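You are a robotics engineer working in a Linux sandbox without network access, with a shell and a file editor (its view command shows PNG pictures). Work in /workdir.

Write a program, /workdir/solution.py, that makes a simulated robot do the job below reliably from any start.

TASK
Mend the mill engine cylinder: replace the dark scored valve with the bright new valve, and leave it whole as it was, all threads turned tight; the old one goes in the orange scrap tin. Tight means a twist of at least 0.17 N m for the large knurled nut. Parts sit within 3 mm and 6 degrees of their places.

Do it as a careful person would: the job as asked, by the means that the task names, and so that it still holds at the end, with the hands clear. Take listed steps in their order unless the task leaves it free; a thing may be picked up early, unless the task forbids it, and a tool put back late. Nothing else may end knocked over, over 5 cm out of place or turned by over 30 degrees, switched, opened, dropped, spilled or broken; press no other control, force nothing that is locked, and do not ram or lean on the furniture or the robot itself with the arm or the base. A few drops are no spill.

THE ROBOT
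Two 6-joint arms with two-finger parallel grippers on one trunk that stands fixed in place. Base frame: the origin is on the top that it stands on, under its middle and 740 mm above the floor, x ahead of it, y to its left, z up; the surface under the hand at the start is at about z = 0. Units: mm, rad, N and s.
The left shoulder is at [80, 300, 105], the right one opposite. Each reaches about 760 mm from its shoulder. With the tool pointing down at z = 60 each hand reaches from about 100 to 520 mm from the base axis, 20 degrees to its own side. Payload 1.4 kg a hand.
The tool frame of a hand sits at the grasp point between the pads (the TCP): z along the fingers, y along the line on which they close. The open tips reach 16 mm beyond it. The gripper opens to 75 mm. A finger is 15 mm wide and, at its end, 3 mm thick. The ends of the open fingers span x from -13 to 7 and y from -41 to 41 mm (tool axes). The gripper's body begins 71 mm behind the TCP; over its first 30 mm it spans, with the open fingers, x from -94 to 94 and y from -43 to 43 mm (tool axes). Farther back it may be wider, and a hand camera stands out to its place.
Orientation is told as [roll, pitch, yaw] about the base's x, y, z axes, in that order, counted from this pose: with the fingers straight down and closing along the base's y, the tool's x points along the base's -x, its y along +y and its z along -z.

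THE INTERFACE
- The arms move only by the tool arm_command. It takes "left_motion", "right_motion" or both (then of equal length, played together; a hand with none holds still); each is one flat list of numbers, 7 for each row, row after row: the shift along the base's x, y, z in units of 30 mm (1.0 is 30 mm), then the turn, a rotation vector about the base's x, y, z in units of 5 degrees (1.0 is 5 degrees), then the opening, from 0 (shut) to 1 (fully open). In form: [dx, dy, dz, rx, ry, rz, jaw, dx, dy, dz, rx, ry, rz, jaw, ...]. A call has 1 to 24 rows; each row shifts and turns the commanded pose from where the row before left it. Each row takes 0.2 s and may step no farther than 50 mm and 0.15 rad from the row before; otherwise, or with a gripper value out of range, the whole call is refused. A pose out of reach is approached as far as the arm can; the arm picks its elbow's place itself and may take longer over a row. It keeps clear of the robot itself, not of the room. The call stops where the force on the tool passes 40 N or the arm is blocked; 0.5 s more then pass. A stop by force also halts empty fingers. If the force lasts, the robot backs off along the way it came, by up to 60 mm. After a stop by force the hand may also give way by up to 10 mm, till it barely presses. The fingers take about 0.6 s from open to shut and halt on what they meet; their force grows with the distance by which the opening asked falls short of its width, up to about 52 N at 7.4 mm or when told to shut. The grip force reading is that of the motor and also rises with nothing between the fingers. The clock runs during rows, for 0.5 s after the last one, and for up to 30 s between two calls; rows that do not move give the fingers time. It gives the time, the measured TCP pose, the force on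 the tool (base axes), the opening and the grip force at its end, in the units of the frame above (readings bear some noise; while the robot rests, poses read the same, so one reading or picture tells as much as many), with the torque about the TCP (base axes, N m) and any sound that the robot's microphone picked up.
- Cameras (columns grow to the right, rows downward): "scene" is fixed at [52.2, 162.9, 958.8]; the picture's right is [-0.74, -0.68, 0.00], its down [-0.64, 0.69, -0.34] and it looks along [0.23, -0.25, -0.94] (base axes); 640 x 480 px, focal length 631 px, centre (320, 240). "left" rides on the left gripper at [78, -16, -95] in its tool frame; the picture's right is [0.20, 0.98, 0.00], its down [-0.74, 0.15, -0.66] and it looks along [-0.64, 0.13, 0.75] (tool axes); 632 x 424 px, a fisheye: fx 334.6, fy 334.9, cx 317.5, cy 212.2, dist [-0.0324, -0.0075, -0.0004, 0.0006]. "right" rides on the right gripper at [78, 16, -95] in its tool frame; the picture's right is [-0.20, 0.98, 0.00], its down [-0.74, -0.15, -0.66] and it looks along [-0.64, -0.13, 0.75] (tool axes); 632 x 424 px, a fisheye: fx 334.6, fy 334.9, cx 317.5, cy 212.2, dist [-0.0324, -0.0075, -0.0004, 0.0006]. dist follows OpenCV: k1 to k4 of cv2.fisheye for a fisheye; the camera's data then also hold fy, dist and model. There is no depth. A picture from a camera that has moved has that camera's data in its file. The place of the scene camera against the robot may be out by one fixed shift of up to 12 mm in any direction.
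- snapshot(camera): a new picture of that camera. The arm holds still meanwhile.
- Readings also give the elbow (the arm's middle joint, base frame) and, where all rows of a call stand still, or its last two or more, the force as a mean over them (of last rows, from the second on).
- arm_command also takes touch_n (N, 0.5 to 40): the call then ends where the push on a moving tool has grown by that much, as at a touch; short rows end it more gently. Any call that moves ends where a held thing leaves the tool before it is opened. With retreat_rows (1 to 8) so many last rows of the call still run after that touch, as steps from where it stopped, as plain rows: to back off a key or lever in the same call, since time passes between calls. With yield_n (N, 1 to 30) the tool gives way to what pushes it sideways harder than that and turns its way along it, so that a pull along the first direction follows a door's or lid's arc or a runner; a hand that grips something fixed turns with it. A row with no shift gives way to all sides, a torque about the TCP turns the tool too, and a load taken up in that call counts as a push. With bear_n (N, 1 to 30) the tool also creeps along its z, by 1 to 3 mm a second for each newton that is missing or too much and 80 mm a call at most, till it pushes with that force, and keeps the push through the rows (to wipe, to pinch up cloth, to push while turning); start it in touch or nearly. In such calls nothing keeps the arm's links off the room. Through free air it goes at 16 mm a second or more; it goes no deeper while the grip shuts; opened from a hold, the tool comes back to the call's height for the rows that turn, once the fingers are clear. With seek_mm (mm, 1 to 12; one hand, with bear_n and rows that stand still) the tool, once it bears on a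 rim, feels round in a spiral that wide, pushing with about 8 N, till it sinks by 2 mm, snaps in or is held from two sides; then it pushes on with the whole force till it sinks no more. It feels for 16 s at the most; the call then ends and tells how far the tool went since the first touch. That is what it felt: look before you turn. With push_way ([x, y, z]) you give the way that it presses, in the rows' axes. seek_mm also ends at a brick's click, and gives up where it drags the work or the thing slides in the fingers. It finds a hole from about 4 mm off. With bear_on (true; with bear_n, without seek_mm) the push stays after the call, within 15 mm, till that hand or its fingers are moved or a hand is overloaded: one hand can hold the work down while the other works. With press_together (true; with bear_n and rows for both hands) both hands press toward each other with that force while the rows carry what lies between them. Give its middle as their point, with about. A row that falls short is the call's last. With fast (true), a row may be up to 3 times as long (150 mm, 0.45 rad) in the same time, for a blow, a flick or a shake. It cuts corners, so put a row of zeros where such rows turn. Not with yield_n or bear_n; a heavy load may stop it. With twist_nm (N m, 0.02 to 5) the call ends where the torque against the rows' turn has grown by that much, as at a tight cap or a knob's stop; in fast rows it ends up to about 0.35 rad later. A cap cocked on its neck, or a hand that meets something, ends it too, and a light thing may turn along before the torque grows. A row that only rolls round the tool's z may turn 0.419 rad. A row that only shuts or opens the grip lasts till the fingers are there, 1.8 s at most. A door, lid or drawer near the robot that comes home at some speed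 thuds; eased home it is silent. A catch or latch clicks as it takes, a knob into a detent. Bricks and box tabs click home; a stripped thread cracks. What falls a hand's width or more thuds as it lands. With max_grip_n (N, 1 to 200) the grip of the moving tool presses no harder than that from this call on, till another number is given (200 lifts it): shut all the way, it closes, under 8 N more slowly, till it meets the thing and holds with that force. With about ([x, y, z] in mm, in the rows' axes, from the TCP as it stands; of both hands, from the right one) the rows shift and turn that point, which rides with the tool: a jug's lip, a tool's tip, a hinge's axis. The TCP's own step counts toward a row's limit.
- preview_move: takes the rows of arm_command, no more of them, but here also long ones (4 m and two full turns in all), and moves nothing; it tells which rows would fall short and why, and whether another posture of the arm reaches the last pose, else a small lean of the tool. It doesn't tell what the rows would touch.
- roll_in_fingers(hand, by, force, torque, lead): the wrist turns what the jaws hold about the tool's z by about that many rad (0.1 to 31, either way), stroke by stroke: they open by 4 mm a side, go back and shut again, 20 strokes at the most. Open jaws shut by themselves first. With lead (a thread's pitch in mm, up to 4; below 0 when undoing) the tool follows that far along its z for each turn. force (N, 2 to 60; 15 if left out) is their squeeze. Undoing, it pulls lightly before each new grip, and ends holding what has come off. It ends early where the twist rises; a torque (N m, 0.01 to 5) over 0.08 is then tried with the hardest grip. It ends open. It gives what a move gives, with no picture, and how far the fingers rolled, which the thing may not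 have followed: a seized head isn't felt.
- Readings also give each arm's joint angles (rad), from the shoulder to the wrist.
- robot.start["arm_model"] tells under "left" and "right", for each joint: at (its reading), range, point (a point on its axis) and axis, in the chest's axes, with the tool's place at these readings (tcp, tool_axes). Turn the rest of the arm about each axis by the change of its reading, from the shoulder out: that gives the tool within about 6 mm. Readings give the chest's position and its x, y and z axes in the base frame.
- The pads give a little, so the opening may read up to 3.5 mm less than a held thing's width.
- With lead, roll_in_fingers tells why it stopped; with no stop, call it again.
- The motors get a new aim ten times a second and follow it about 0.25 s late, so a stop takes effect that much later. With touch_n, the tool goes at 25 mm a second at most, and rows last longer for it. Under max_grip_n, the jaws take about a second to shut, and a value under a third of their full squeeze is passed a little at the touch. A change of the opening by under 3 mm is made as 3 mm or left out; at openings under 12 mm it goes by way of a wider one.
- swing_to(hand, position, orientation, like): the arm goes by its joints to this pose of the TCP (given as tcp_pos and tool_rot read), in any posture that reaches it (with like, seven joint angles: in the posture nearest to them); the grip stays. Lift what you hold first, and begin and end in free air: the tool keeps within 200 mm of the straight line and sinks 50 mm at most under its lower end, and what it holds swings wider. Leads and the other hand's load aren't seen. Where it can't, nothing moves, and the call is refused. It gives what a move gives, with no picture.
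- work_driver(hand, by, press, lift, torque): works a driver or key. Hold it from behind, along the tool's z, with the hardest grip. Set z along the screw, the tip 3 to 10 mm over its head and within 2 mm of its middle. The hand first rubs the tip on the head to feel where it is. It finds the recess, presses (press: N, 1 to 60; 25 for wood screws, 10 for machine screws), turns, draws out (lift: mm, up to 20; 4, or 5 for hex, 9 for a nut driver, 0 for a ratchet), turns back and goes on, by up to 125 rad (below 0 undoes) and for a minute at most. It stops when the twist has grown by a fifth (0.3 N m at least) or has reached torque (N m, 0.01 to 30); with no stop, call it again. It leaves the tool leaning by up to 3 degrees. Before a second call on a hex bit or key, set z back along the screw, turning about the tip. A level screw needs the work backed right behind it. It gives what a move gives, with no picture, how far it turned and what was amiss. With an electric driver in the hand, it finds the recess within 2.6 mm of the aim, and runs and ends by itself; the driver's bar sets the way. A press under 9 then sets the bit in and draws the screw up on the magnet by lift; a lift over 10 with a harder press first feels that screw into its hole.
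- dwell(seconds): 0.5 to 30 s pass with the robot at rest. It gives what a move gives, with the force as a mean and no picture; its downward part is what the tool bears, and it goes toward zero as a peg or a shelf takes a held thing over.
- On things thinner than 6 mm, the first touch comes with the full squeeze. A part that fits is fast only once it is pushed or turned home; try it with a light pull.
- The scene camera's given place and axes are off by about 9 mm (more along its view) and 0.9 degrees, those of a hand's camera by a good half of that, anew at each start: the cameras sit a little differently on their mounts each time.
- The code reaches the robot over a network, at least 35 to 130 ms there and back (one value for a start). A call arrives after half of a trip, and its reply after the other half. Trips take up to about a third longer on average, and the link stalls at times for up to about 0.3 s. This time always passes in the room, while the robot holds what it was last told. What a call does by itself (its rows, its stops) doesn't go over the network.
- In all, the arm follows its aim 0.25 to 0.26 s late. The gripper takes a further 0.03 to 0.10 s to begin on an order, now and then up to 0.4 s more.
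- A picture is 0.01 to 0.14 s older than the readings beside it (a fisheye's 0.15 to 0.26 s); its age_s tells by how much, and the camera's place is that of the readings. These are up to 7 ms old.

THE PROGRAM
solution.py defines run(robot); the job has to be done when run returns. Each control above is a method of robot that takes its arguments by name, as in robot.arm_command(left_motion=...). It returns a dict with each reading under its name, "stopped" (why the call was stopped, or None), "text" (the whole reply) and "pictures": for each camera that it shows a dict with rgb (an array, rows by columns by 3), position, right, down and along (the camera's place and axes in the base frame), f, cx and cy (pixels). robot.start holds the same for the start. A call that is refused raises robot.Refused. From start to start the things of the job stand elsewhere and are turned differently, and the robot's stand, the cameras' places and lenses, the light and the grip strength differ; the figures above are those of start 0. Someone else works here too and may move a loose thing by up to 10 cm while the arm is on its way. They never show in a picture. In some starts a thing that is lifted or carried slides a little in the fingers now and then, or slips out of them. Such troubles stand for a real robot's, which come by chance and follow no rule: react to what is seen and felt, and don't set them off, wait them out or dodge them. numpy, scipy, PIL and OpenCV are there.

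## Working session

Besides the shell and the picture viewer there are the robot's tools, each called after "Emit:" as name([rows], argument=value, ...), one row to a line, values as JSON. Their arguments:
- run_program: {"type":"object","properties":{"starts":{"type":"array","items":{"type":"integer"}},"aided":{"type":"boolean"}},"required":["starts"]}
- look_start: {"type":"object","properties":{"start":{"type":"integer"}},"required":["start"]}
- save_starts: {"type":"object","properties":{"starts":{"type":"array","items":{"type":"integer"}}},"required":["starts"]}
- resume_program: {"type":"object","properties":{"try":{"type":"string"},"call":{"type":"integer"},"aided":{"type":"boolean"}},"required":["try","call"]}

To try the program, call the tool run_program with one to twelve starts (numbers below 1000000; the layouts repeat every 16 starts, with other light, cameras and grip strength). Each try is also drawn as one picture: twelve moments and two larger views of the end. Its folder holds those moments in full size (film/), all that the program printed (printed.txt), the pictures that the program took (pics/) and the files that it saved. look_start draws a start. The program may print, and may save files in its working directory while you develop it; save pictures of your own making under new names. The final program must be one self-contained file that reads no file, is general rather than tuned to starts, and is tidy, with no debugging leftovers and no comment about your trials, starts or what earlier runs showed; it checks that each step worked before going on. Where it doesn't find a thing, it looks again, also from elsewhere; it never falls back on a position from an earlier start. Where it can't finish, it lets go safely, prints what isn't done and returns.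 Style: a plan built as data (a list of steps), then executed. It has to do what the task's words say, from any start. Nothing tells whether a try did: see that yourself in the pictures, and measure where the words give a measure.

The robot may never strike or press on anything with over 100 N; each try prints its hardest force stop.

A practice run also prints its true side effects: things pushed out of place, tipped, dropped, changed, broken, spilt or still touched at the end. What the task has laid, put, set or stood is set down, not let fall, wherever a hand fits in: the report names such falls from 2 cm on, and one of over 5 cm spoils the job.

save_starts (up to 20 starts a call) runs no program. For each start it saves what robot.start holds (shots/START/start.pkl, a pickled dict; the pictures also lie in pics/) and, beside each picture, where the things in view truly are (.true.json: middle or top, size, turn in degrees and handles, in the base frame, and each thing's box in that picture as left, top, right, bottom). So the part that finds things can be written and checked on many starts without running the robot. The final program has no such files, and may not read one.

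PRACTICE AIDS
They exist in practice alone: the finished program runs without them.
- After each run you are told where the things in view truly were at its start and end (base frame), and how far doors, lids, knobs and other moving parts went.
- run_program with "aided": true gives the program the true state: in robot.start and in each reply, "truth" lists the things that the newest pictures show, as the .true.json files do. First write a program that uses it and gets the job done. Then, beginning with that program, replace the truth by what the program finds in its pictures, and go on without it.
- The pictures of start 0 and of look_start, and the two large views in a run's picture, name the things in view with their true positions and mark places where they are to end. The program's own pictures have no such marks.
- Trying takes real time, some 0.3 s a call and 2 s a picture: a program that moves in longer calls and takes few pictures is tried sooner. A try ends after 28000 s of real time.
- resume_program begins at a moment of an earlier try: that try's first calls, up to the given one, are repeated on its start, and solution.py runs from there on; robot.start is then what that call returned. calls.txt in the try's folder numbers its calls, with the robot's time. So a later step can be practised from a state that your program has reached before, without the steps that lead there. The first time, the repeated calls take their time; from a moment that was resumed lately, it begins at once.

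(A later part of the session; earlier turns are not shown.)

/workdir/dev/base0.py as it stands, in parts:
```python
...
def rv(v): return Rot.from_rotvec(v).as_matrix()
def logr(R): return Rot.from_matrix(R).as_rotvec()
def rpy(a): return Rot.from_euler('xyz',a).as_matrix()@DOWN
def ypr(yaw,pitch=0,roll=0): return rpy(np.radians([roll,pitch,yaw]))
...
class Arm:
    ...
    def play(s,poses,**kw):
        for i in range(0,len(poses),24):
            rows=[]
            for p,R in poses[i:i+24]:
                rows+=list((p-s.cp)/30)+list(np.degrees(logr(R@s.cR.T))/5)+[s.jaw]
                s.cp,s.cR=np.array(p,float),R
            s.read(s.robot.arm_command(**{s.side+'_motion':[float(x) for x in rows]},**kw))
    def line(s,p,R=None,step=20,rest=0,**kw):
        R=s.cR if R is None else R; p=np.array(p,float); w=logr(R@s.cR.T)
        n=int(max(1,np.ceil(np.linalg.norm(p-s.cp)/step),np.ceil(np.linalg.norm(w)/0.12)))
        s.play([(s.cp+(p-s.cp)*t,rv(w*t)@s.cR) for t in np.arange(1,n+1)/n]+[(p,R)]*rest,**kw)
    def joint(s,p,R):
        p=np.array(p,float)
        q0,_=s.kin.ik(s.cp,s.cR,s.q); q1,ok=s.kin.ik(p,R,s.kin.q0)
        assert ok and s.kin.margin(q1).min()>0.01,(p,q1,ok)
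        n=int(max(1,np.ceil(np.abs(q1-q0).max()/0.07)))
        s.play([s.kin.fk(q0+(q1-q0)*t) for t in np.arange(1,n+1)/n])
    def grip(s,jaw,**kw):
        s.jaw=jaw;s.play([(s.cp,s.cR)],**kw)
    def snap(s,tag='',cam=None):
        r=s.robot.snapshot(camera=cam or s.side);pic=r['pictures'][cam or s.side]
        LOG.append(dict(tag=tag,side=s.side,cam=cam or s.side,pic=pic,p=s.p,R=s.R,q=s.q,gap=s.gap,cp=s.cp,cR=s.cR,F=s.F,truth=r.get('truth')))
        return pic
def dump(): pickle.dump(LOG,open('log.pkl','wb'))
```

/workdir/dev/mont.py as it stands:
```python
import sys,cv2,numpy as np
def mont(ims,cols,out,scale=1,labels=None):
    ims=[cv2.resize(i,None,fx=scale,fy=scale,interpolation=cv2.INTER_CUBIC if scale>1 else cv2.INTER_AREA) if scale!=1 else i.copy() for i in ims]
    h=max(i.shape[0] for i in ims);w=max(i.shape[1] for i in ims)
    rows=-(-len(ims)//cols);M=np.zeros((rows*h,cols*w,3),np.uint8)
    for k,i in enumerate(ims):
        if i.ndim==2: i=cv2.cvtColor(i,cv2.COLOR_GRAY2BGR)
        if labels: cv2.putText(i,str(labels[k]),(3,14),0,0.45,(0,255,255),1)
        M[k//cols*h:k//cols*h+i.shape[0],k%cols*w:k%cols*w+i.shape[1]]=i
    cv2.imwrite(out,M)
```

View /tmp/a.png

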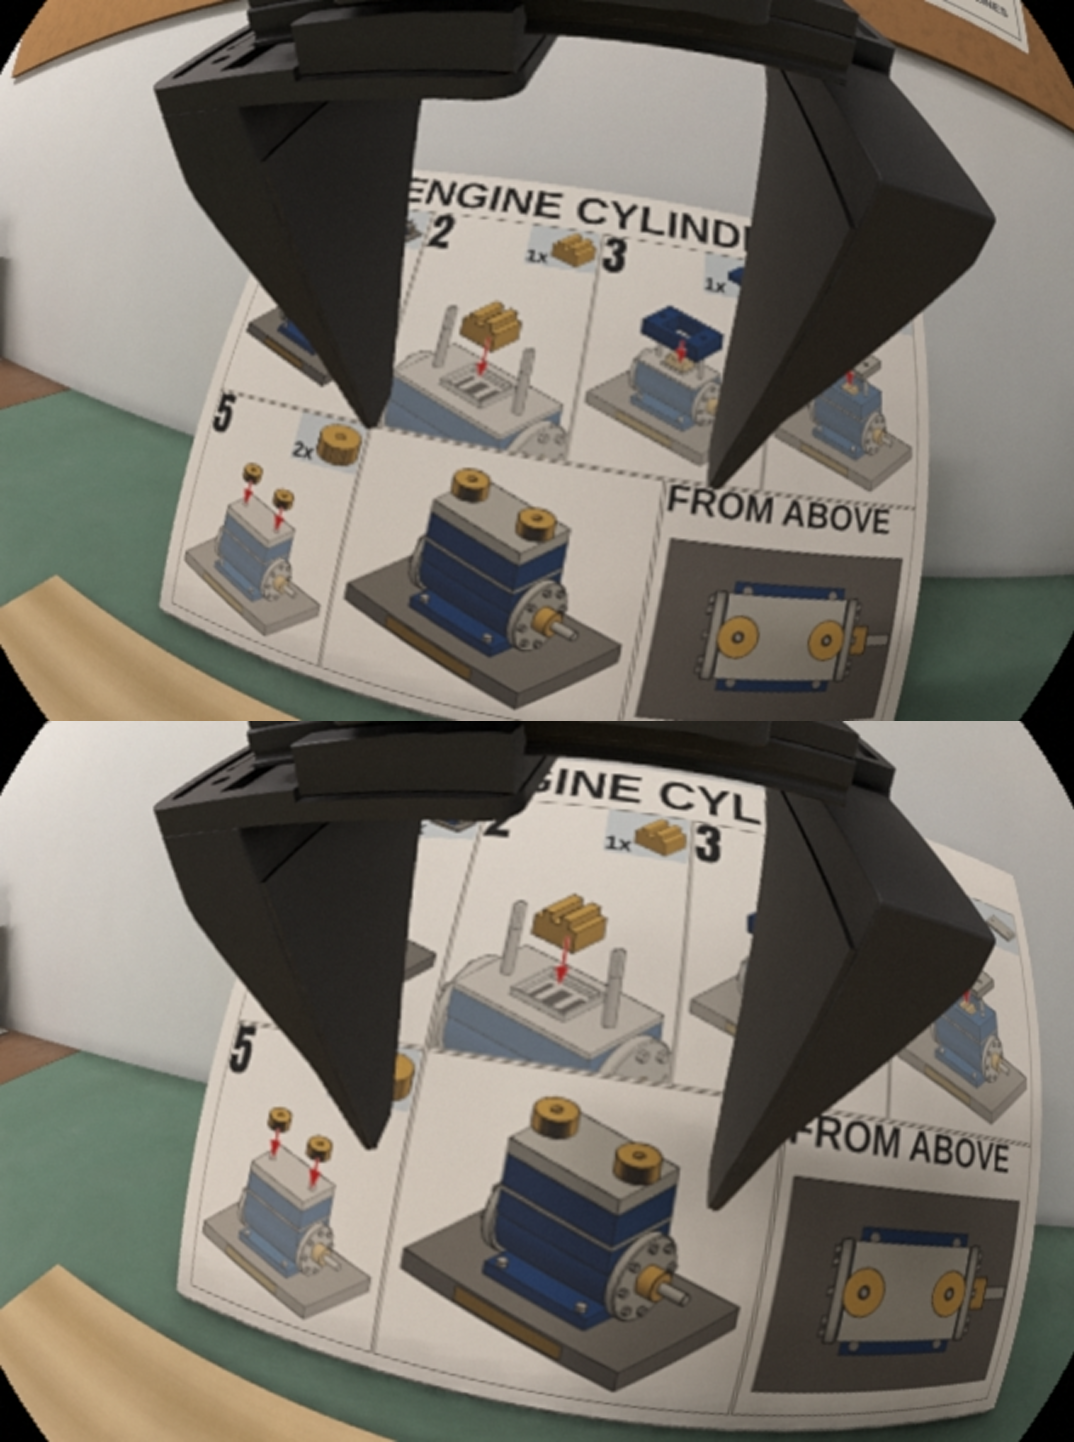

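View /tmp/b.png

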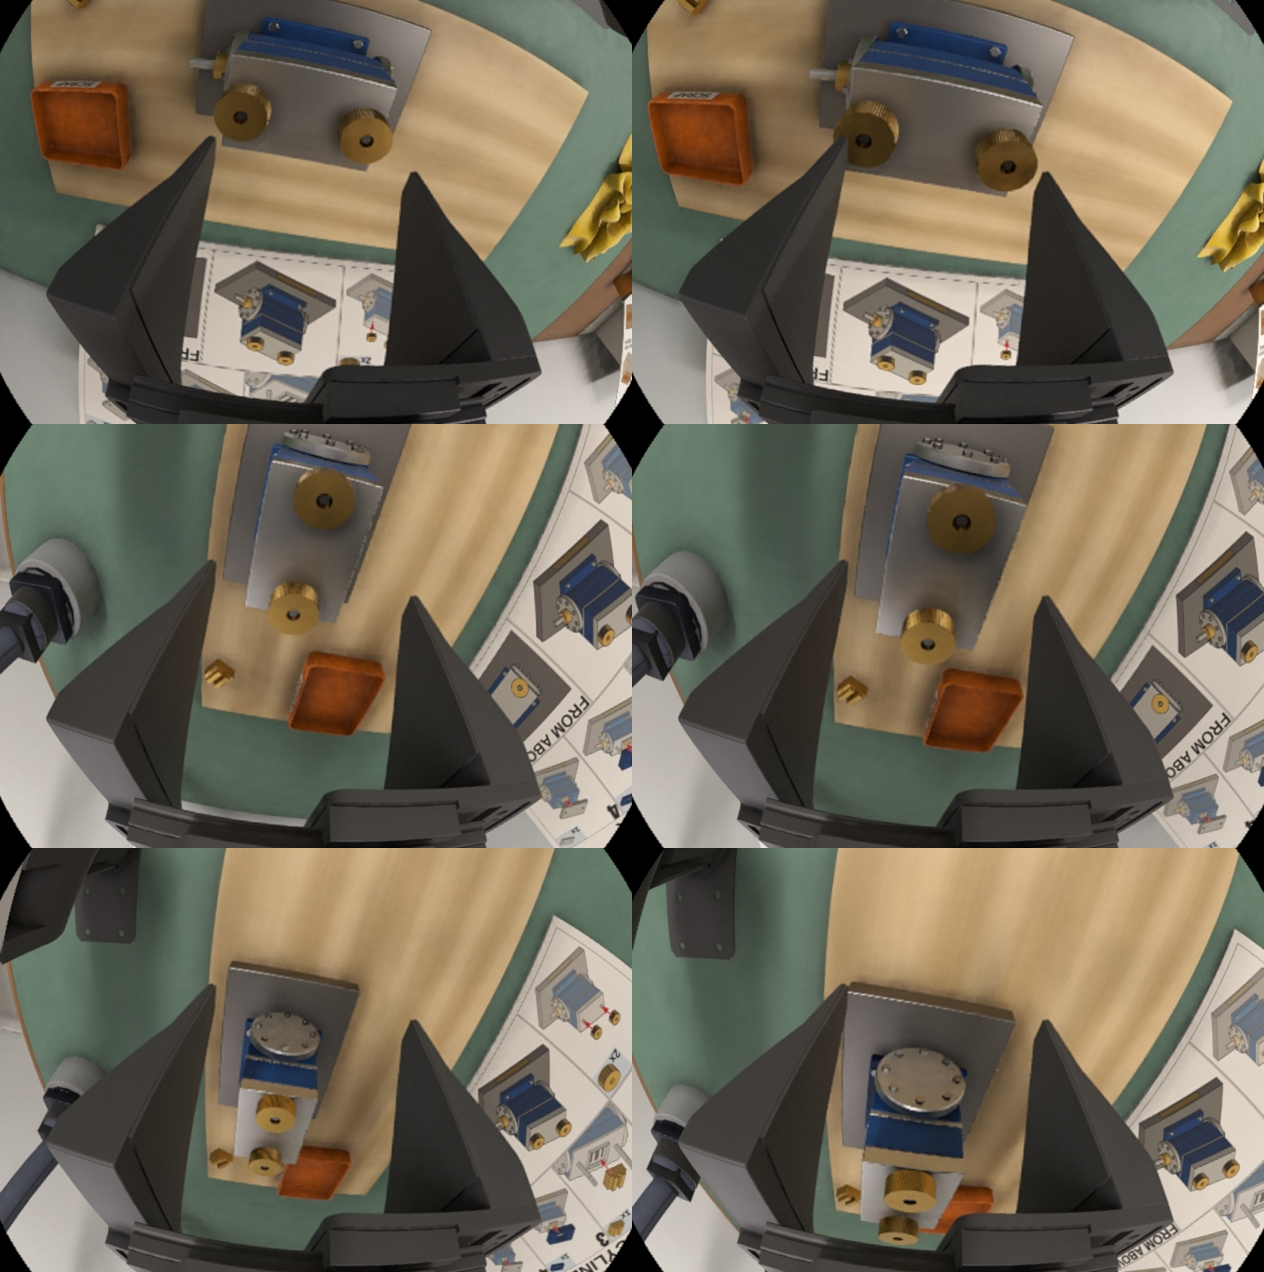

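View /tmp/c.png

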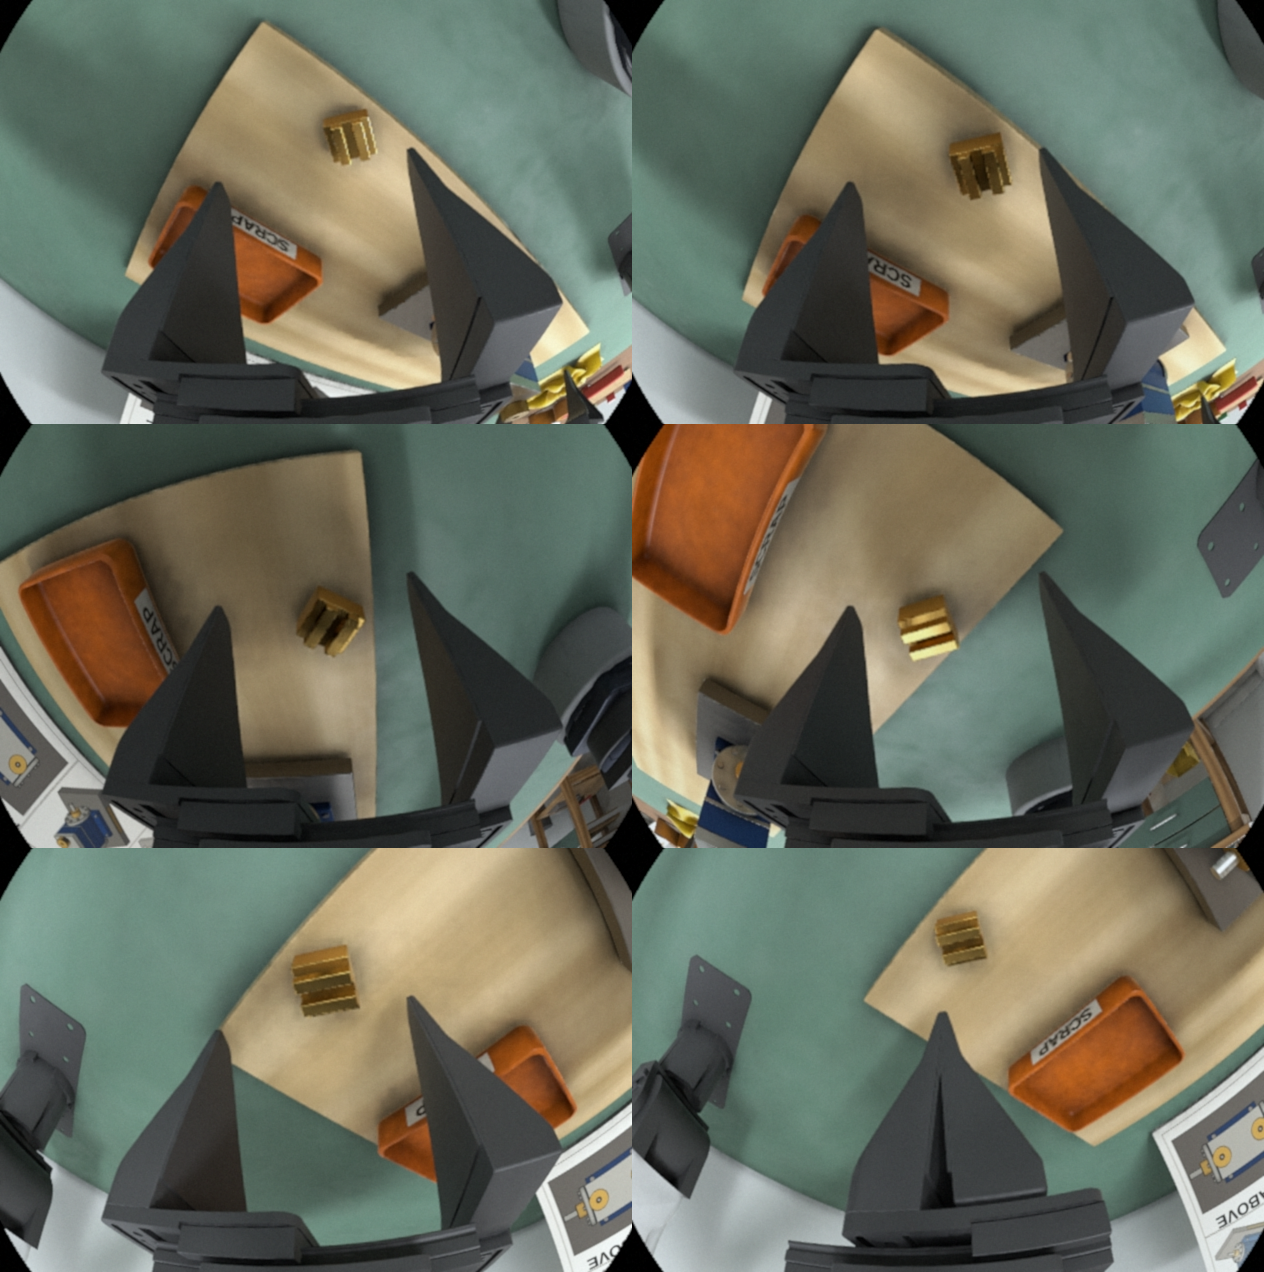

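```bash
cd /workdir/dev
python3 -c "
from base0 import *
from mont import *
import glob
ims=[]
for s in range(16):
    d=pickle.load(open(f'../shots/{s}/start.pkl','rb'))
    for side in ('left',):
        c=d['pictures'][side];R=rpy(d[side+'_tool_rot']);p=np.array(d[side+'_tcp_pos'])
        if s<6: print(s,side,R.T@(c['position']-p),R.T@c['right'],R.T@c['along'],c['f'],c['fy'],c['cx'],c['cy'],c['dist']*100,d[side+'_finger_gap'])
        ims.append(c['rgb'][:,:,::-1])
mont(ims,4,'/tmp/a.png',0.55)
"
```

```text
0 left [ 77.47 -15.21 -95.02] [ 0.2   0.98 -0.  ] [-0.64  0.13  0.76] 334.6 334.9 317.5 212.2 [-3.24 -0.75 -0.04  0.06] 74.9
1 left [ 79.45 -16.09 -94.42] [ 0.2   0.98 -0.  ] [-0.64  0.13  0.75] 334.6 334.9 317.5 212.2 [-3.24 -0.75 -0.04  0.06] 75.0
2 left [ 77.97 -15.   -95.11] [ 0.2   0.98 -0.  ] [-0.64  0.13  0.75] 334.6 334.9 317.5 212.2 [-3.24 -0.75 -0.04  0.06] 74.9
3 left [ 76.46 -16.64 -94.91] [0.2  0.98 0.  ] [-0.64  0.13  0.76] 334.6 334.9 317.5 212.2 [-3.24 -0.75 -0.04  0.06] 74.9
4 left [ 79.05 -15.81 -94.98] [0.2  0.98 0.  ] [-0.64  0.13  0.75] 334.6 334.9 317.5 212.2 [-3.24 -0.75 -0.04  0.06] 75.0
5 left [ 77.44 -15.81 -94.64] [0.2  0.98 0.  ] [-0.64  0.13  0.75] 334.6 334.9 317.5 212.2 [-3.24 -0.75 -0.04  0.06] 75.0
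```

View /tmp/a.png

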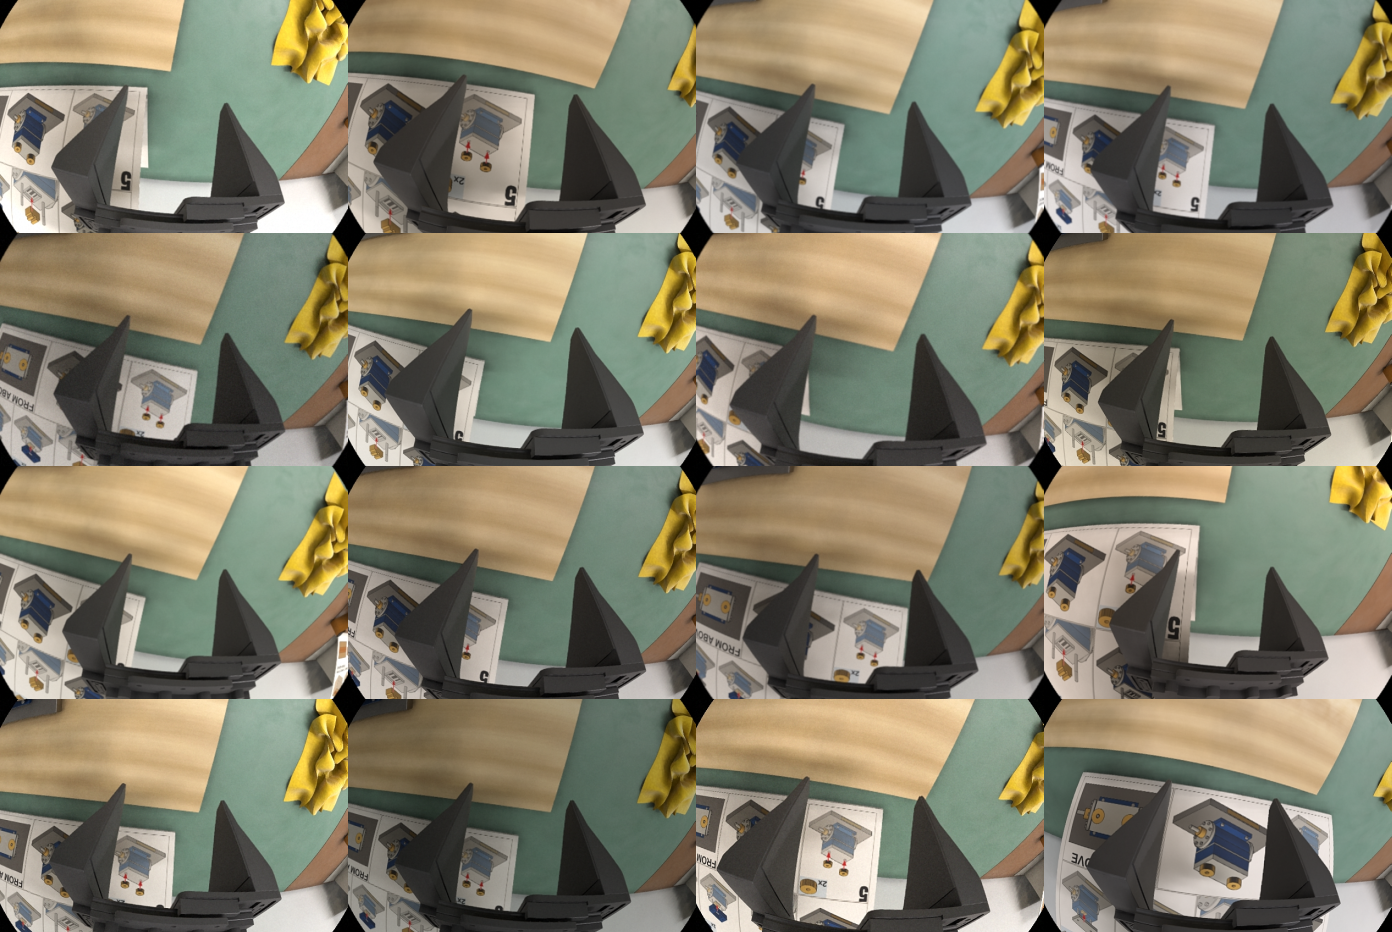

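```bash
cd /workdir/dev; cat > e2.py <<'EOF'
def run(robot):
  try:
    T={t['name']:t for t in robot.start['truth'] if 'centre' in t}
    c=np.array(T['blue mill cylinder']['centre'])
    L=Arm(robot,'left');R=Arm(robot,'right')
    L.joint([300,300,150],ypr(0,0))
    R.joint([300,-300,150],ypr(0,0))
    for A,y in ((L,1),(R,-1)):
        A.joint([230,y*300,100],ypr(0,25))
        for j in (1,0.75,0.5,0.3,0):
            A.grip(j);A.play([(A.cp,A.cR)]*2);A.snap('fing')
        A.grip(1)
        A.joint([300,y*300,150],ypr(0,0))
    for yaw in (-30,-90,0,30,-60,-130):
        L.joint([c[0],c[1]+30,165],ypr(yaw,-5));L.snap('top')
    L.joint([c[0]-20,c[1]+130,160],ypr(-60,0));L.snap('top')
    L.joint([c[0]-20,c[1]+130,200],ypr(-60,-30));L.snap('top')
    L.joint([c[0]+40,c[1],230],ypr(-30,-30));L.snap('top')
    L.joint([c[0]+70,c[1]-60,230],ypr(-50,-30));L.snap('top')
    L.snap('scene','scene')
  finally: dump()
EOF
cat base0.py e2.py > ../solution.py
```

```text
(no output)
```

Emit:
run_program(starts=[1,15,10], aided=true)

```text
start 1: the program ran to its end; ended at 65 s after 59 calls; force stops 0; side effects: none; picture: runs/005_start1/film.png
truly, at the start (base frame, mm): bright new valve middle [191.0, -72.0, 21.0], turned -36.0 degrees; blue valve chest middle [240.0, 125.0, 92.0], turned -90.0 degrees; bright chest plate middle [240.0, 125.0, 107.0], turned -90.0 degrees; large knurled nut middle [240.0, 154.0, 118.0], turned -90.0 degrees; large knurled nut middle [240.0, 96.0, 118.0], turned -90.0 degrees; orange scrap tin top [315.0, -75.0, 16.0], turned -90.0 degrees; valve repair board middle [295.0, 125.0, 6.0], turned -90.0 degrees; valve leaflet middle [556.0, 118.0, 133.0], turned -88.0 degrees; blue mill cylinder middle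 [240.0, 125.0, 68.0], turned -90.0 degrees; orange scrap tin middle [315.0, -75.0, 23.0], turned -90.0 degrees; yellow duster middle [279.0, 606.0, 13.0], its own corners [[166.0, 530.0, 1.0], [383.0, 536.0, 1.0], [379.0, 691.0, 1.0], [178.0, 690.0, 1.0]], 40% lying open
truly, at the end (base frame, mm): bright new valve middle [191.0, -72.0, 21.0], turned -36.0 degrees; blue valve chest middle [240.0, 125.0, 92.0], turned -90.0 degrees; bright chest plate middle [240.0, 125.0, 107.0], turned -90.0 degrees; large knurled nut middle [240.0, 154.0, 118.0], turned -90.0 degrees; large knurled nut middle [240.0, 96.0, 118.0], turned -90.0 degrees; orange scrap tin top [315.0, -75.0, 16.0], turned -90.0 degrees; blue mill cylinder middle [240.0, 125.0, 68.0], turned -90.0 degrees; valve repair board middle [295.0, 125.0, 6.0], turned -90.0 degrees; orange scrap tin middle [315.0, -75.0, 23.0], turned -90.0 degrees; valve leaflet middle [556.0, 118.0, 133.0], turned -88.0 degrees

start 15: the program crashed; ended at 52 s after 48 calls; force stops 0; side effects: none; picture: runs/005_start15/film.png
truly, at the start (base frame, mm): bright new valve middle [129.0, 16.0, 9.0], turned -61.0 degrees; blue valve chest middle [240.0, 175.0, 92.0], turned -90.0 degrees; bright chest plate middle [240.0, 175.0, 107.0], turned -90.0 degrees; large knurled nut middle [240.0, 204.0, 118.0], turned -90.0 degrees; large knurled nut middle [240.0, 146.0, 118.0], turned -90.0 degrees; orange scrap tin top [315.0, -25.0, 16.0], turned -90.0 degrees; valve leaflet middle [554.0, 300.0, 133.0], turned -88.0 degrees; valve repair board middle [295.0, 175.0, 6.0], turned -90.0 degrees; blue mill cylinder middle [240.0, 175.0, 68.0], turned -90.0 degrees; orange scrap tin middle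 [315.0, -25.0, 23.0], turned -90.0 degrees; yellow duster middle [279.0, 656.0, 13.0], its own corners [[166.0, 580.0, 1.0], [383.0, 586.0, 1.0], [379.0, 741.0, 1.0], [178.0, 740.0, 1.0]], 40% lying open
truly, at the end (base frame, mm): bright new valve middle [129.0, 16.0, 9.0], turned -61.0 degrees; blue valve chest middle [240.0, 175.0, 92.0], turned -90.0 degrees; bright chest plate middle [240.0, 175.0, 107.0], turned -90.0 degrees; large knurled nut middle [240.0, 204.0, 118.0], turned -90.0 degrees; large knurled nut middle [240.0, 146.0, 118.0], turned -90.0 degrees; orange scrap tin top [315.0, -25.0, 16.0], turned -90.0 degrees; blue mill cylinder middle [240.0, 175.0, 68.0], turned -90.0 degrees; valve repair board middle [295.0, 175.0, 6.0], turned -90.0 degrees; orange scrap tin middle [315.0, -25.0, 23.0], turned -90.0 degrees; valve leaflet middle [554.0, 300.0, 133.0], turned -88.0 degrees
Traceback (most recent call last):
  File "solution.py", line 86, in run
    L.joint([c[0],c[1]+30,165],ypr(yaw,-5));L.snap('top')
    ~~~~~~~^^^^^^^^^^^^^^^^^^^^^^^^^^^^^^^^
  File "solution.py", line 62, in joint
    assert ok and s.kin.margin(q1).min()>0.01,(p,q1,ok)
           ^^^^^^^^^^^^^^^^^^^^^^^^^^^^^^^^^^
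AssertionError: (array([240., 205., 165.]), array([ 0.63, -0.26,  1.88,  1.53,  1.48, -1.64]), True)

start 10: the program ran to its end; ended at 62 s after 59 calls; force stops 0; side effects: none; picture: runs/005_start10/film.png
truly, at the start (base frame, mm): bright new valve middle [243.0, 16.0, 21.0], turned 50.0 degrees; blue valve chest middle [290.0, 125.0, 92.0], turned -90.0 degrees; bright chest plate middle [290.0, 125.0, 107.0], turned -90.0 degrees; large knurled nut middle [290.0, 154.0, 118.0], turned -90.0 degrees; large knurled nut middle [290.0, 96.0, 118.0], turned -90.0 degrees; orange scrap tin top [365.0, -75.0, 16.0], turned -90.0 degrees; valve repair board middle [345.0, 125.0, 6.0], turned -90.0 degrees; blue mill cylinder middle [290.0, 125.0, 68.0], turned -90.0 degrees; valve leaflet middle [611.0, 170.0, 133.0], turned -95.0 degrees; orange scrap tin middle [365.0, -75.0, 23.0], turned -90.0 degrees; yellow duster middle [329.0, 606.0, 13.0], its own corners [[216.0, 530.0, 1.0], [433.0, 536.0, 1.0], [429.0, 691.0, 1.0], [228.0, 690.0, 1.0]], 40% lying open
truly, at the end (base frame, mm): bright new valve middle [243.0, 16.0, 21.0], turned 50.0 degrees; blue valve chest middle [290.0, 125.0, 92.0], turned -90.0 degrees; bright chest plate middle [290.0, 125.0, 107.0], turned -90.0 degrees; large knurled nut middle [290.0, 154.0, 118.0], turned -90.0 degrees; large knurled nut middle [290.0, 96.0, 118.0], turned -90.0 degrees; orange scrap tin top [365.0, -75.0, 16.0], turned -90.0 degrees; blue mill cylinder middle [290.0, 125.0, 68.0], turned -90.0 degrees; valve repair board middle [345.0, 125.0, 6.0], turned -90.0 degrees; orange scrap tin middle [365.0, -75.0, 23.0], turned -90.0 degrees; valve leaflet middle [611.0,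 170.0, 133.0], turned -95.0 degrees
```

```bash
cd /workdir/dev; python3 -c "
from base0 import *
from mont import *
L=pickle.load(open('../runs/005_start10/log.pkl','rb'))
print([(l['tag'],l['gap']) for l in L][:10])
def g(l): return (255*(l['pic']['rgb'][:,:,::-1]/255.)**0.55).astype(np.uint8)
a=g(L[0])[130:,30:600];b=g(L[4])[130:,30:600]
def grid(a):
    a=cv2.resize(a,None,fx=2.2,fy=2.2,interpolation=cv2.INTER_CUBIC)
    for x in range(50,600,50): cv2.putText(a,str(x),(int((x-30+.5)*2.2)-12,12),0,0.4,(0,0,255));cv2.line(a,(int((x-30+.5)*2.2),14),(int((x-30+.5)*2.2),24),(0,0,255))
    for y in range(150,424,50): cv2.putText(a,str(y),(12,int((y-130+.5)*2.2)+4),0,0.4,(0,0,255));cv2.line(a,(0,int((y-130+.5)*2.2)),(10,int((y-130+.5)*2.2)),(0,0,255))
    return a
mont([grid(a),grid(b)],1,'/tmp/a.png')
"
```

```text
[('fing', 74.9), ('fing', 55.9), ('fing', 37.9), ('fing', 23.0), ('fing', 0.0), ('fing', 74.9), ('fing', 55.9), ('fing', 37.9), ('fing', 23.0), ('fing', 0.0)]
```

View /tmp/a.png

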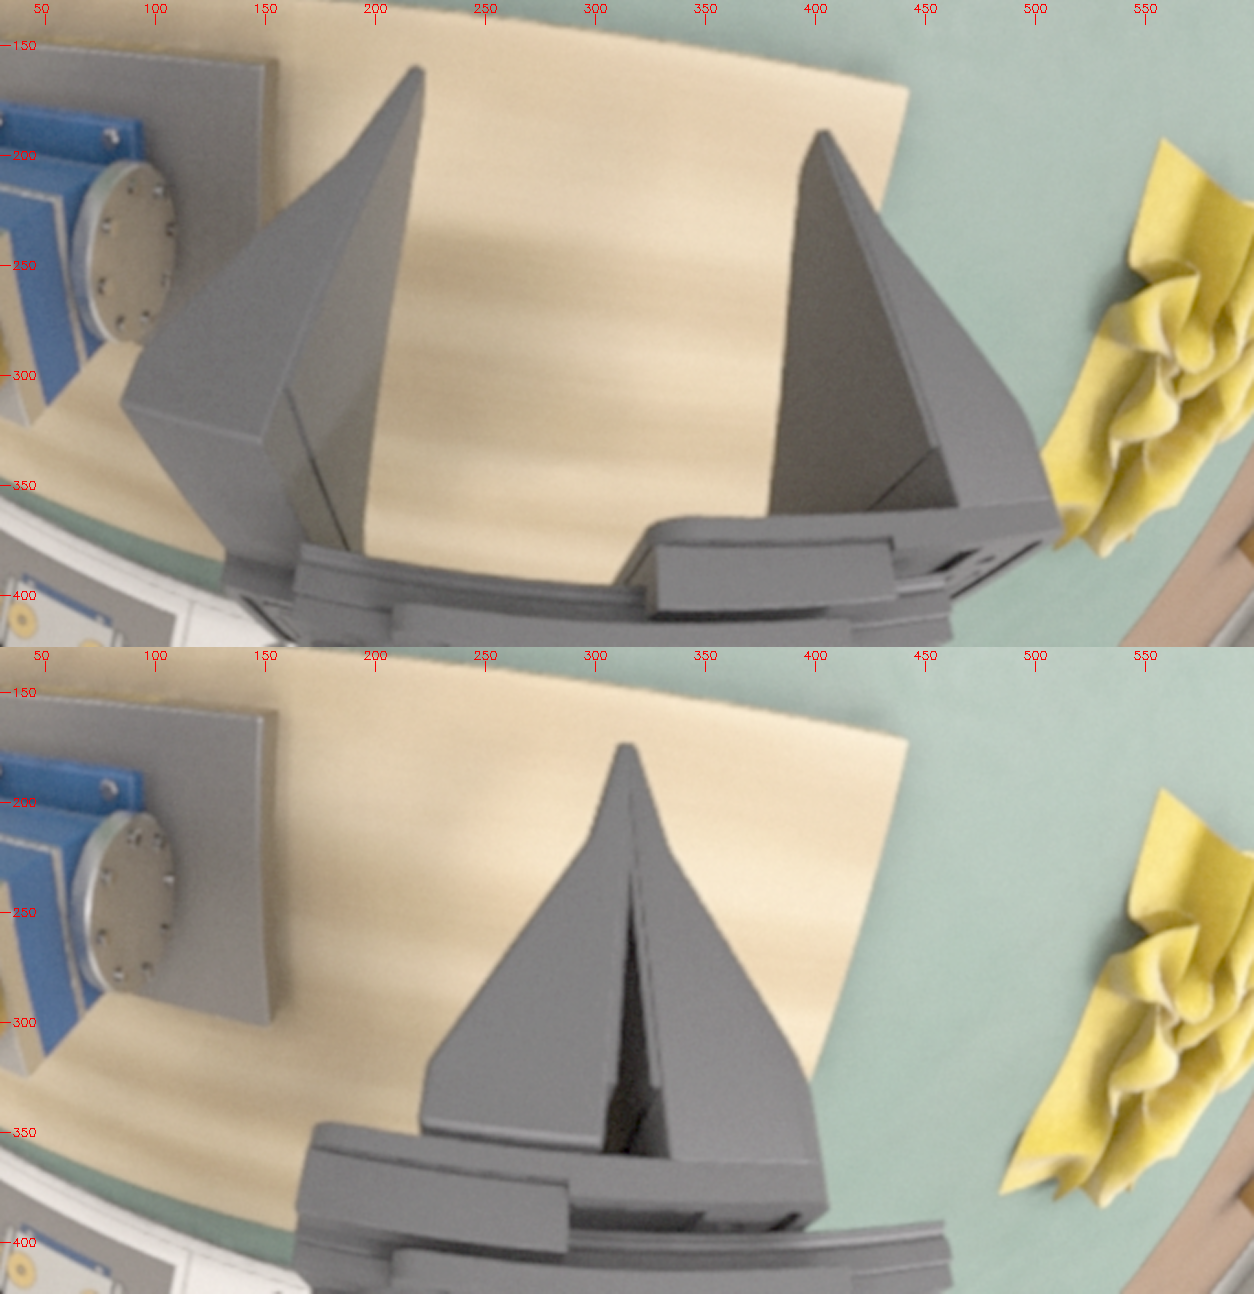

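```bash
cd /workdir/dev; cat > fingfit.py <<'EOF'
from base0 import *
from mont import *
import glob
from scipy.optimize import least_squares
def proj(c,P):
    r=np.hypot(P[...,0],P[...,1])+1e-9;th=np.arctan2(r,P[...,2]);k=c['dist'];t2=th*th
    d=th*(1+t2*(k[0]+t2*(k[1]+t2*(k[2]+t2*k[3]))))/r
    return np.stack([c['f']*d*P[...,0]+c['cx'],c['fy']*d*P[...,1]+c['cy']],-1)
def mount(c,p,R):
    Rc=Rot.from_matrix(R.T@np.stack([c['right'],c['down'],c['along']],1)).as_matrix()
    return Rc,R.T@(c['position']-p)
obs=[];cams={}
for f in sorted(glob.glob('../shots/*/start.pkl')):
    s=int(f.split('/')[2]);d=pickle.load(open(f,'rb'))
    for side in ('left','right'):
        c=d['pictures'][side];cams[s,side]=mount(c,np.array(d[side+'_tcp_pos']),rpy(d[side+'_tool_rot']))
        obs.append(((s,side),c,d[side+'_finger_gap']))
for s in (1,10,15):
    for l in pickle.load(open(f'../runs/005_start{s}/log.pkl','rb')):
        if l['tag']=='fing':
            obs.append(((s,l['side']),l['pic'],l['gap']))
            m=mount(l['pic'],l['p'],l['R'])
            if __name__=='__main__' and s==10: print(m[1],cams[s,l['side']][1],np.degrees(logr(m[0]@cams[s,l['side']][0].T)))
if __name__=='__main__':
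    for side in ('left','right'):
        M=[v for k,v in cams.items() if k[1]==side];print(side,np.mean([m[1] for m in M],0),np.std([m[1] for m in M],0),Rot.from_matrix([m[0] for m in M]).mean().as_matrix().T.round(4).tolist())
    c=obs[0][1];Rc,t=cams[10,'left']
    clicks={'A0':((217,160),(311,174)),'A1':((222,162),(314.5,174)),'A3':((187,200),(297,219)),'A4':((90,295),(224,320)),'A5':((85,313),(220,347)),'A6':((148,330),(304,354)),
    'B0':((406,189),(318,174)),'B1':((402,189),(314.5,174)),'B3':((433,233),(333,221)),'B4':((496,316),(395,323)),'B5':((510,357),(403,362)),'B6':((512,368),(406,385)),'B7':((324,368),(172,348)),'B8':((307,395),(164,390))}
    for k,(a,b) in clicks.items():
        sg=-1 if k[0]=='A' else 1
        r=least_squares(lambda P:np.r_[proj(c,(P+[0,sg*37.45,0]-t)@Rc)-a,proj(c,(P-t)@Rc)-b],[0,0,0.]);print(k,r.x,r.fun)
EOF
python3 fingfit.py
```

```text
[ 77.43 -17.04 -95.12] [ 76.77 -17.11 -94.92] [ 0.07 -0.05 -0.05]
[ 77.25 -17.14 -95.21] [ 76.77 -17.11 -94.92] [ 0.06  0.03 -0.06]
[ 77.1  -16.97 -95.24] [ 76.77 -17.11 -94.92] [0.01 0.02 0.02]
[ 77.02 -16.98 -95.21] [ 76.77 -17.11 -94.92] [ 0.01 -0.    0.01]
[ 77.12 -17.08 -95.09] [ 76.77 -17.11 -94.92] [ 0.02 -0.06  0.02]
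[ 77.86  14.36 -95.59] [ 77.46  14.53 -95.41] [-0.08 -0.05 -0.07]
[ 77.65  14.58 -95.45] [ 77.46  14.53 -95.41] [-0.12 -0.02 -0.03]
[ 77.72  14.72 -95.68] [ 77.46  14.53 -95.41] [-0.04  0.01 -0.1 ]
[ 77.66  14.35 -95.75] [ 77.46  14.53 -95.41] [-0.08 -0.03 -0.07]
[ 77.66  14.35 -95.75] [ 77.46  14.53 -95.41] [-0.1  -0.   -0.02]
left [ 77.55 -16.11 -94.64] [0.93 0.7  0.85] [[0.2028, 0.9792, -0.0004], [-0.7386, 0.1527, -0.6566], [-0.6429, 0.1334, 0.7542]]
right [ 77.51  16.07 -95.29] [0.89 1.07 0.25] [[-0.203, 0.9792, 0.0001], [-0.7385, -0.153, -0.6567], [-0.643, -0.1333, 0.7542]]
A0 [ 3.58 -4.29 13.01] [ 0.04 -0.3  -0.05  0.29]
A1 [ 1.93 -2.63 15.19] [ 0.17 -1.21 -0.2   1.21]
A3 [  3.48  -8.55 -13.37] [-0.15  0.91  0.14 -0.9 ]
A4 [  4.38 -25.12 -55.77] [ 0.84 -2.82 -0.45  2.65]
A5 [  2.97 -25.12 -61.76] [-0.13  0.38  0.06 -0.36]
A6 [  5.13  -5.41 -62.05] [ 0.24 -0.99 -0.09  0.99]
B0 [ 4.03 -1.54 13.67] [-0.09  0.46  0.07 -0.44]
B1 [ 2.97 -2.74 14.77] [-0.07  0.36  0.06 -0.34]
B3 [  4.73   3.35 -12.81] [-0.23  1.57  0.22 -1.43]
B4 [  2.75  20.47 -48.2 ] [ 0.1   4.73  0.21 -4.02]
B5 [  4.49  19.94 -62.65] [-0.09 -0.76  0.    0.63]
B6 [  2.93  20.82 -67.53] [ 0.61  3.82 -0.1  -3.16]
B7 [  0.63 -37.09 -63.42] [-0.06  0.86  0.19 -0.83]
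B8 [-10.02 -39.45 -69.82] [-0.52  8.16  1.94 -7.99]
```

```bash
cd /workdir/dev; cat > fingba.py <<'EOF'
from fingfit import *
from scipy.sparse import lil_matrix
NOM={'left':(np.array([[0.2029, 0.9792, 0],[-0.7386, 0.153, -0.6566],[-0.643, 0.1333, 0.7542]]).T,np.array([77.5,-16,-95.])),
     'right':(np.array([[-0.2029, 0.9792, 0],[-0.7386, -0.153, -0.6566],[-0.643, -0.1333, 0.7542]]).T,np.array([77.5,16,-95.]))}
NOM={k:(Rot.from_matrix(v[0]).as_matrix(),v[1]) for k,v in NOM.items()}
V=np.array([[3.8,1.4,14],[3.4,0,14.5],[-5,0,15],[4,6,-13],[3.5,22.5,-52],[4,22.5,-61],[4,2.5,-61],[-45,2,-61]],float)
EDG=[(0,3,8,.1,.9),(3,4,14,.07,.9),(4,5,3,.3,.9),(7,2,20,.15,.95),(2,1,4,.25,.8),(1,0,1,.5,.5)]
keys=sorted(cams);X=np.zeros((len(keys),6))
def pts(V,gap):
    P=[];T=[];S=[]
    for sg in (-1,1):
        W=(V+[0,gap/2,0])*[1,sg,1]
        for a,b,n,u0,u1 in EDG:
            for u in np.linspace(u0,u1,n): P.append(W[a]+(W[b]-W[a])*u);T.append((W[b]-W[a])/np.linalg.norm(W[b]-W[a]));S.append(sg)
    return np.array(P),np.array(T),np.array(S)
def cam(key,x):
    R,t=NOM[key[1]];return rv(np.radians(x[3:]))@R,t+x[:3]
def uv(c,key,x,P):
    R,t=cam(key,x);return proj(c,(P-t)@R)
G=[cv2.GaussianBlur(np.log(o[1]['rgb'].astype(np.float32).mean(2)+25),(0,0),0.7) for o in obs]
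def normals(c,key,x,P,T,S):
    u=uv(c,key,x,P);t=uv(c,key,x,P+T*0.1)-u;t/=np.linalg.norm(t,axis=1)[:,None]
    return u,np.stack([t[:,1],-t[:,0]],1)*S[:,None]
def prof(g,u,n,L):
    s=np.arange(-L-1,L+1.1,0.5);Q=(u[:,None]+n[:,None]*s[None,:,None]).astype(np.float32)
    v=cv2.remap(g,Q[...,0],Q[...,1],cv2.INTER_LINEAR,borderMode=cv2.BORDER_REPLICATE)
    return s[2:-2],v[:,4:]-v[:,:-4]
# coarse
for i,k in enumerate(keys):
    j=[n for n,o in enumerate(obs) if o[0]==k][0];_,c,gap=obs[j];P,T,S=pts(V,gap);g=cv2.GaussianBlur(G[j],(0,0),1.5)
    best=(-9,None)
    _,n=normals(c,k,np.zeros(6),P,T,S)
    for dx in np.arange(-9,9.1,1.5):
      for dy in np.arange(-9,9.1,1):
        for dz in np.arange(-9,9.1,1.5):
            x=np.array([dx,dy,dz,0,0,0]);u=uv(c,k,x,P)
            a=np.clip((u+2*n).round().astype(int),0,[631,423]);b=np.clip((u-2*n).round().astype(int),0,[631,423])
            sc=np.clip(g[a[:,1],a[:,0]]-g[b[:,1],b[:,0]],-.4,.4).mean()
            if sc>best[0]: best=(sc,x)
    X[i]=best[1]
for L in (8,5,3,2,2):
    M=[]
    for j,(k,c,gap) in enumerate(obs):
        P,T,S=pts(V,gap);u,n=normals(c,k,X[keys.index(k)],P,T,S);s,d=prof(G[j],u,n,L)
        b=d[:,1:-1].argmax(1)+1;ii=np.arange(len(b));d0,d1,d2=d[ii,b-1],d[ii,b],d[ii,b+1]
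        off=s[b]+0.25*np.clip((d0-d2)/(d0-2*d1+d2-1e-9),-1,1);w=(d1>0.12)&(d1>=d0)&(d1>=d2)&(u[:,1]<350)
        if gap<10: w&=~np.tile(np.concatenate([[e[0] in(7,2)]*e[2] for e in EDG]),2)
        M.append((u+n*off[:,None],w*1.0))
    V0=V.copy();nv=V.size
    def res(z):
        W=z[:nv].reshape(-1,3);Y=z[nv:].reshape(-1,6);r=[];cache={}
        for (k,c,gap),(m,w) in zip(obs,M):
            if gap not in cache: cache[gap]=pts(W,gap)
            u,n=normals(c,k,Y[keys.index(k)],*cache[gap]);r.append(((u-m)*n).sum(1)*w/0.4)
        return np.concatenate(r+[(Y/[3,3,3,.35,.35,.35]).ravel(),(W-V0).ravel()/3,[W[1,1]/.3,W[2,1]/.3,(W[7,2]+61)/.1]])
    z=np.r_[V.ravel(),X.ravel()];npt=len(M[0][1])
    for it in range(5):
        r=res(z);J=np.zeros((len(r),len(z)))
        for a in range(nv):
            e=z.copy();e[a]+=1e-3;J[:,a]=(res(e)-r)/1e-3
        own=np.r_[np.repeat([keys.index(o[0]) for o in obs],npt),np.repeat(np.arange(len(keys)),6)]
        for a in range(6):
            e=z.copy();e[nv+a::6]+=1e-3;d=(res(e)-r)/1e-3;J[np.arange(len(own)),nv+own*6+a]=d[:len(own)]
        w=np.ones(len(r));nm=npt*len(obs);w[:nm]=1/(1+(r[:nm]/(L/2))**2)
        z=z-np.linalg.solve(J.T@(J*w[:,None]),J.T@(w*r))
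    V=z[:nv].reshape(-1,3);X=z[nv:].reshape(-1,6);rr=r[:nm][r[:nm]!=0]*.4
    print(L,np.median(np.abs(rr)),len(rr)/nm)
print(V);print('mean',X.mean(0),'std',X.std(0))
rep=np.array([cams[k][1]-NOM[k[1]][1] for k in keys]);print([np.corrcoef(rep[:,a],X[:,a])[0,1] for a in range(3)])
for k in keys:
    if k[0] in(0,1,10,15):print(k,X[keys.index(k)])
ims=[]
for j in (0,1,len(obs)-20,len(obs)-12):
    k,c,gap=obs[j];P,T,S=pts(V,gap);u=uv(c,k,X[keys.index(k)],P);im=cv2.resize(c['rgb'][:,:,::-1].copy(),None,fx=2,fy=2)
    for a in u: cv2.circle(im,tuple(((a+.5)*2).astype(int)),1,(0,0,255),-1)
    ims.append(im[260:,100:1160])
mont(ims,2,'/tmp/a.png',0.65)
EOF
time python3 fingba.py | tail -32
```

```text
8 0.30181589375883555 0.727948717948718
5 0.1990068136774183 0.7883333333333333
3 0.1475575488586367 0.7514102564102564
2 0.11363730168719932 0.7215384615384616
2 0.11248173239375192 0.7147435897435898
[[  6.08   3.07  14.26]
 [  5.78   0.53  17.42]
 [ -6.6   -0.46  14.5 ]
 [  6.16   7.49 -11.01]
 [  6.05  24.   -50.48]
 [-12.98  40.43 -73.28]
 [  4.     2.5  -61.  ]
 [-75.15   3.98 -61.  ]]
mean [ 0.02 -0.87  0.02 -0.15  0.   -0.07] std [4.19 3.65 5.02 0.28 0.3  0.21]
[np.float64(-0.18723603708402203), np.float64(0.04240189084513692), np.float64(-0.37127047004073394)]
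(0, 'left') [ 2.76 -2.6  -1.93 -0.1  -0.29 -0.35]
(0, 'right') [-3.29  2.2   1.75 -0.11 -0.2  -0.18]
(1, 'left') [-11.32   3.51   4.98  -0.08   0.74  -0.07]
(1, 'right') [-5.16  0.25  1.56 -0.31  0.73 -0.14]
(10, 'left') [ 3.07  0.63 -0.25 -0.78  0.31  0.43]
(10, 'right') [ 3.96 -0.41  2.63 -0.37  0.35 -0.43]
(15, 'left') [-4.97 -1.96  2.71  0.03  0.15  0.21]
(15, 'right') [-1.22 -2.51  2.09  0.04 -0.3  -0.15]
real	0m14.892s
user	0m17.742s
sys	0m0.152s
```

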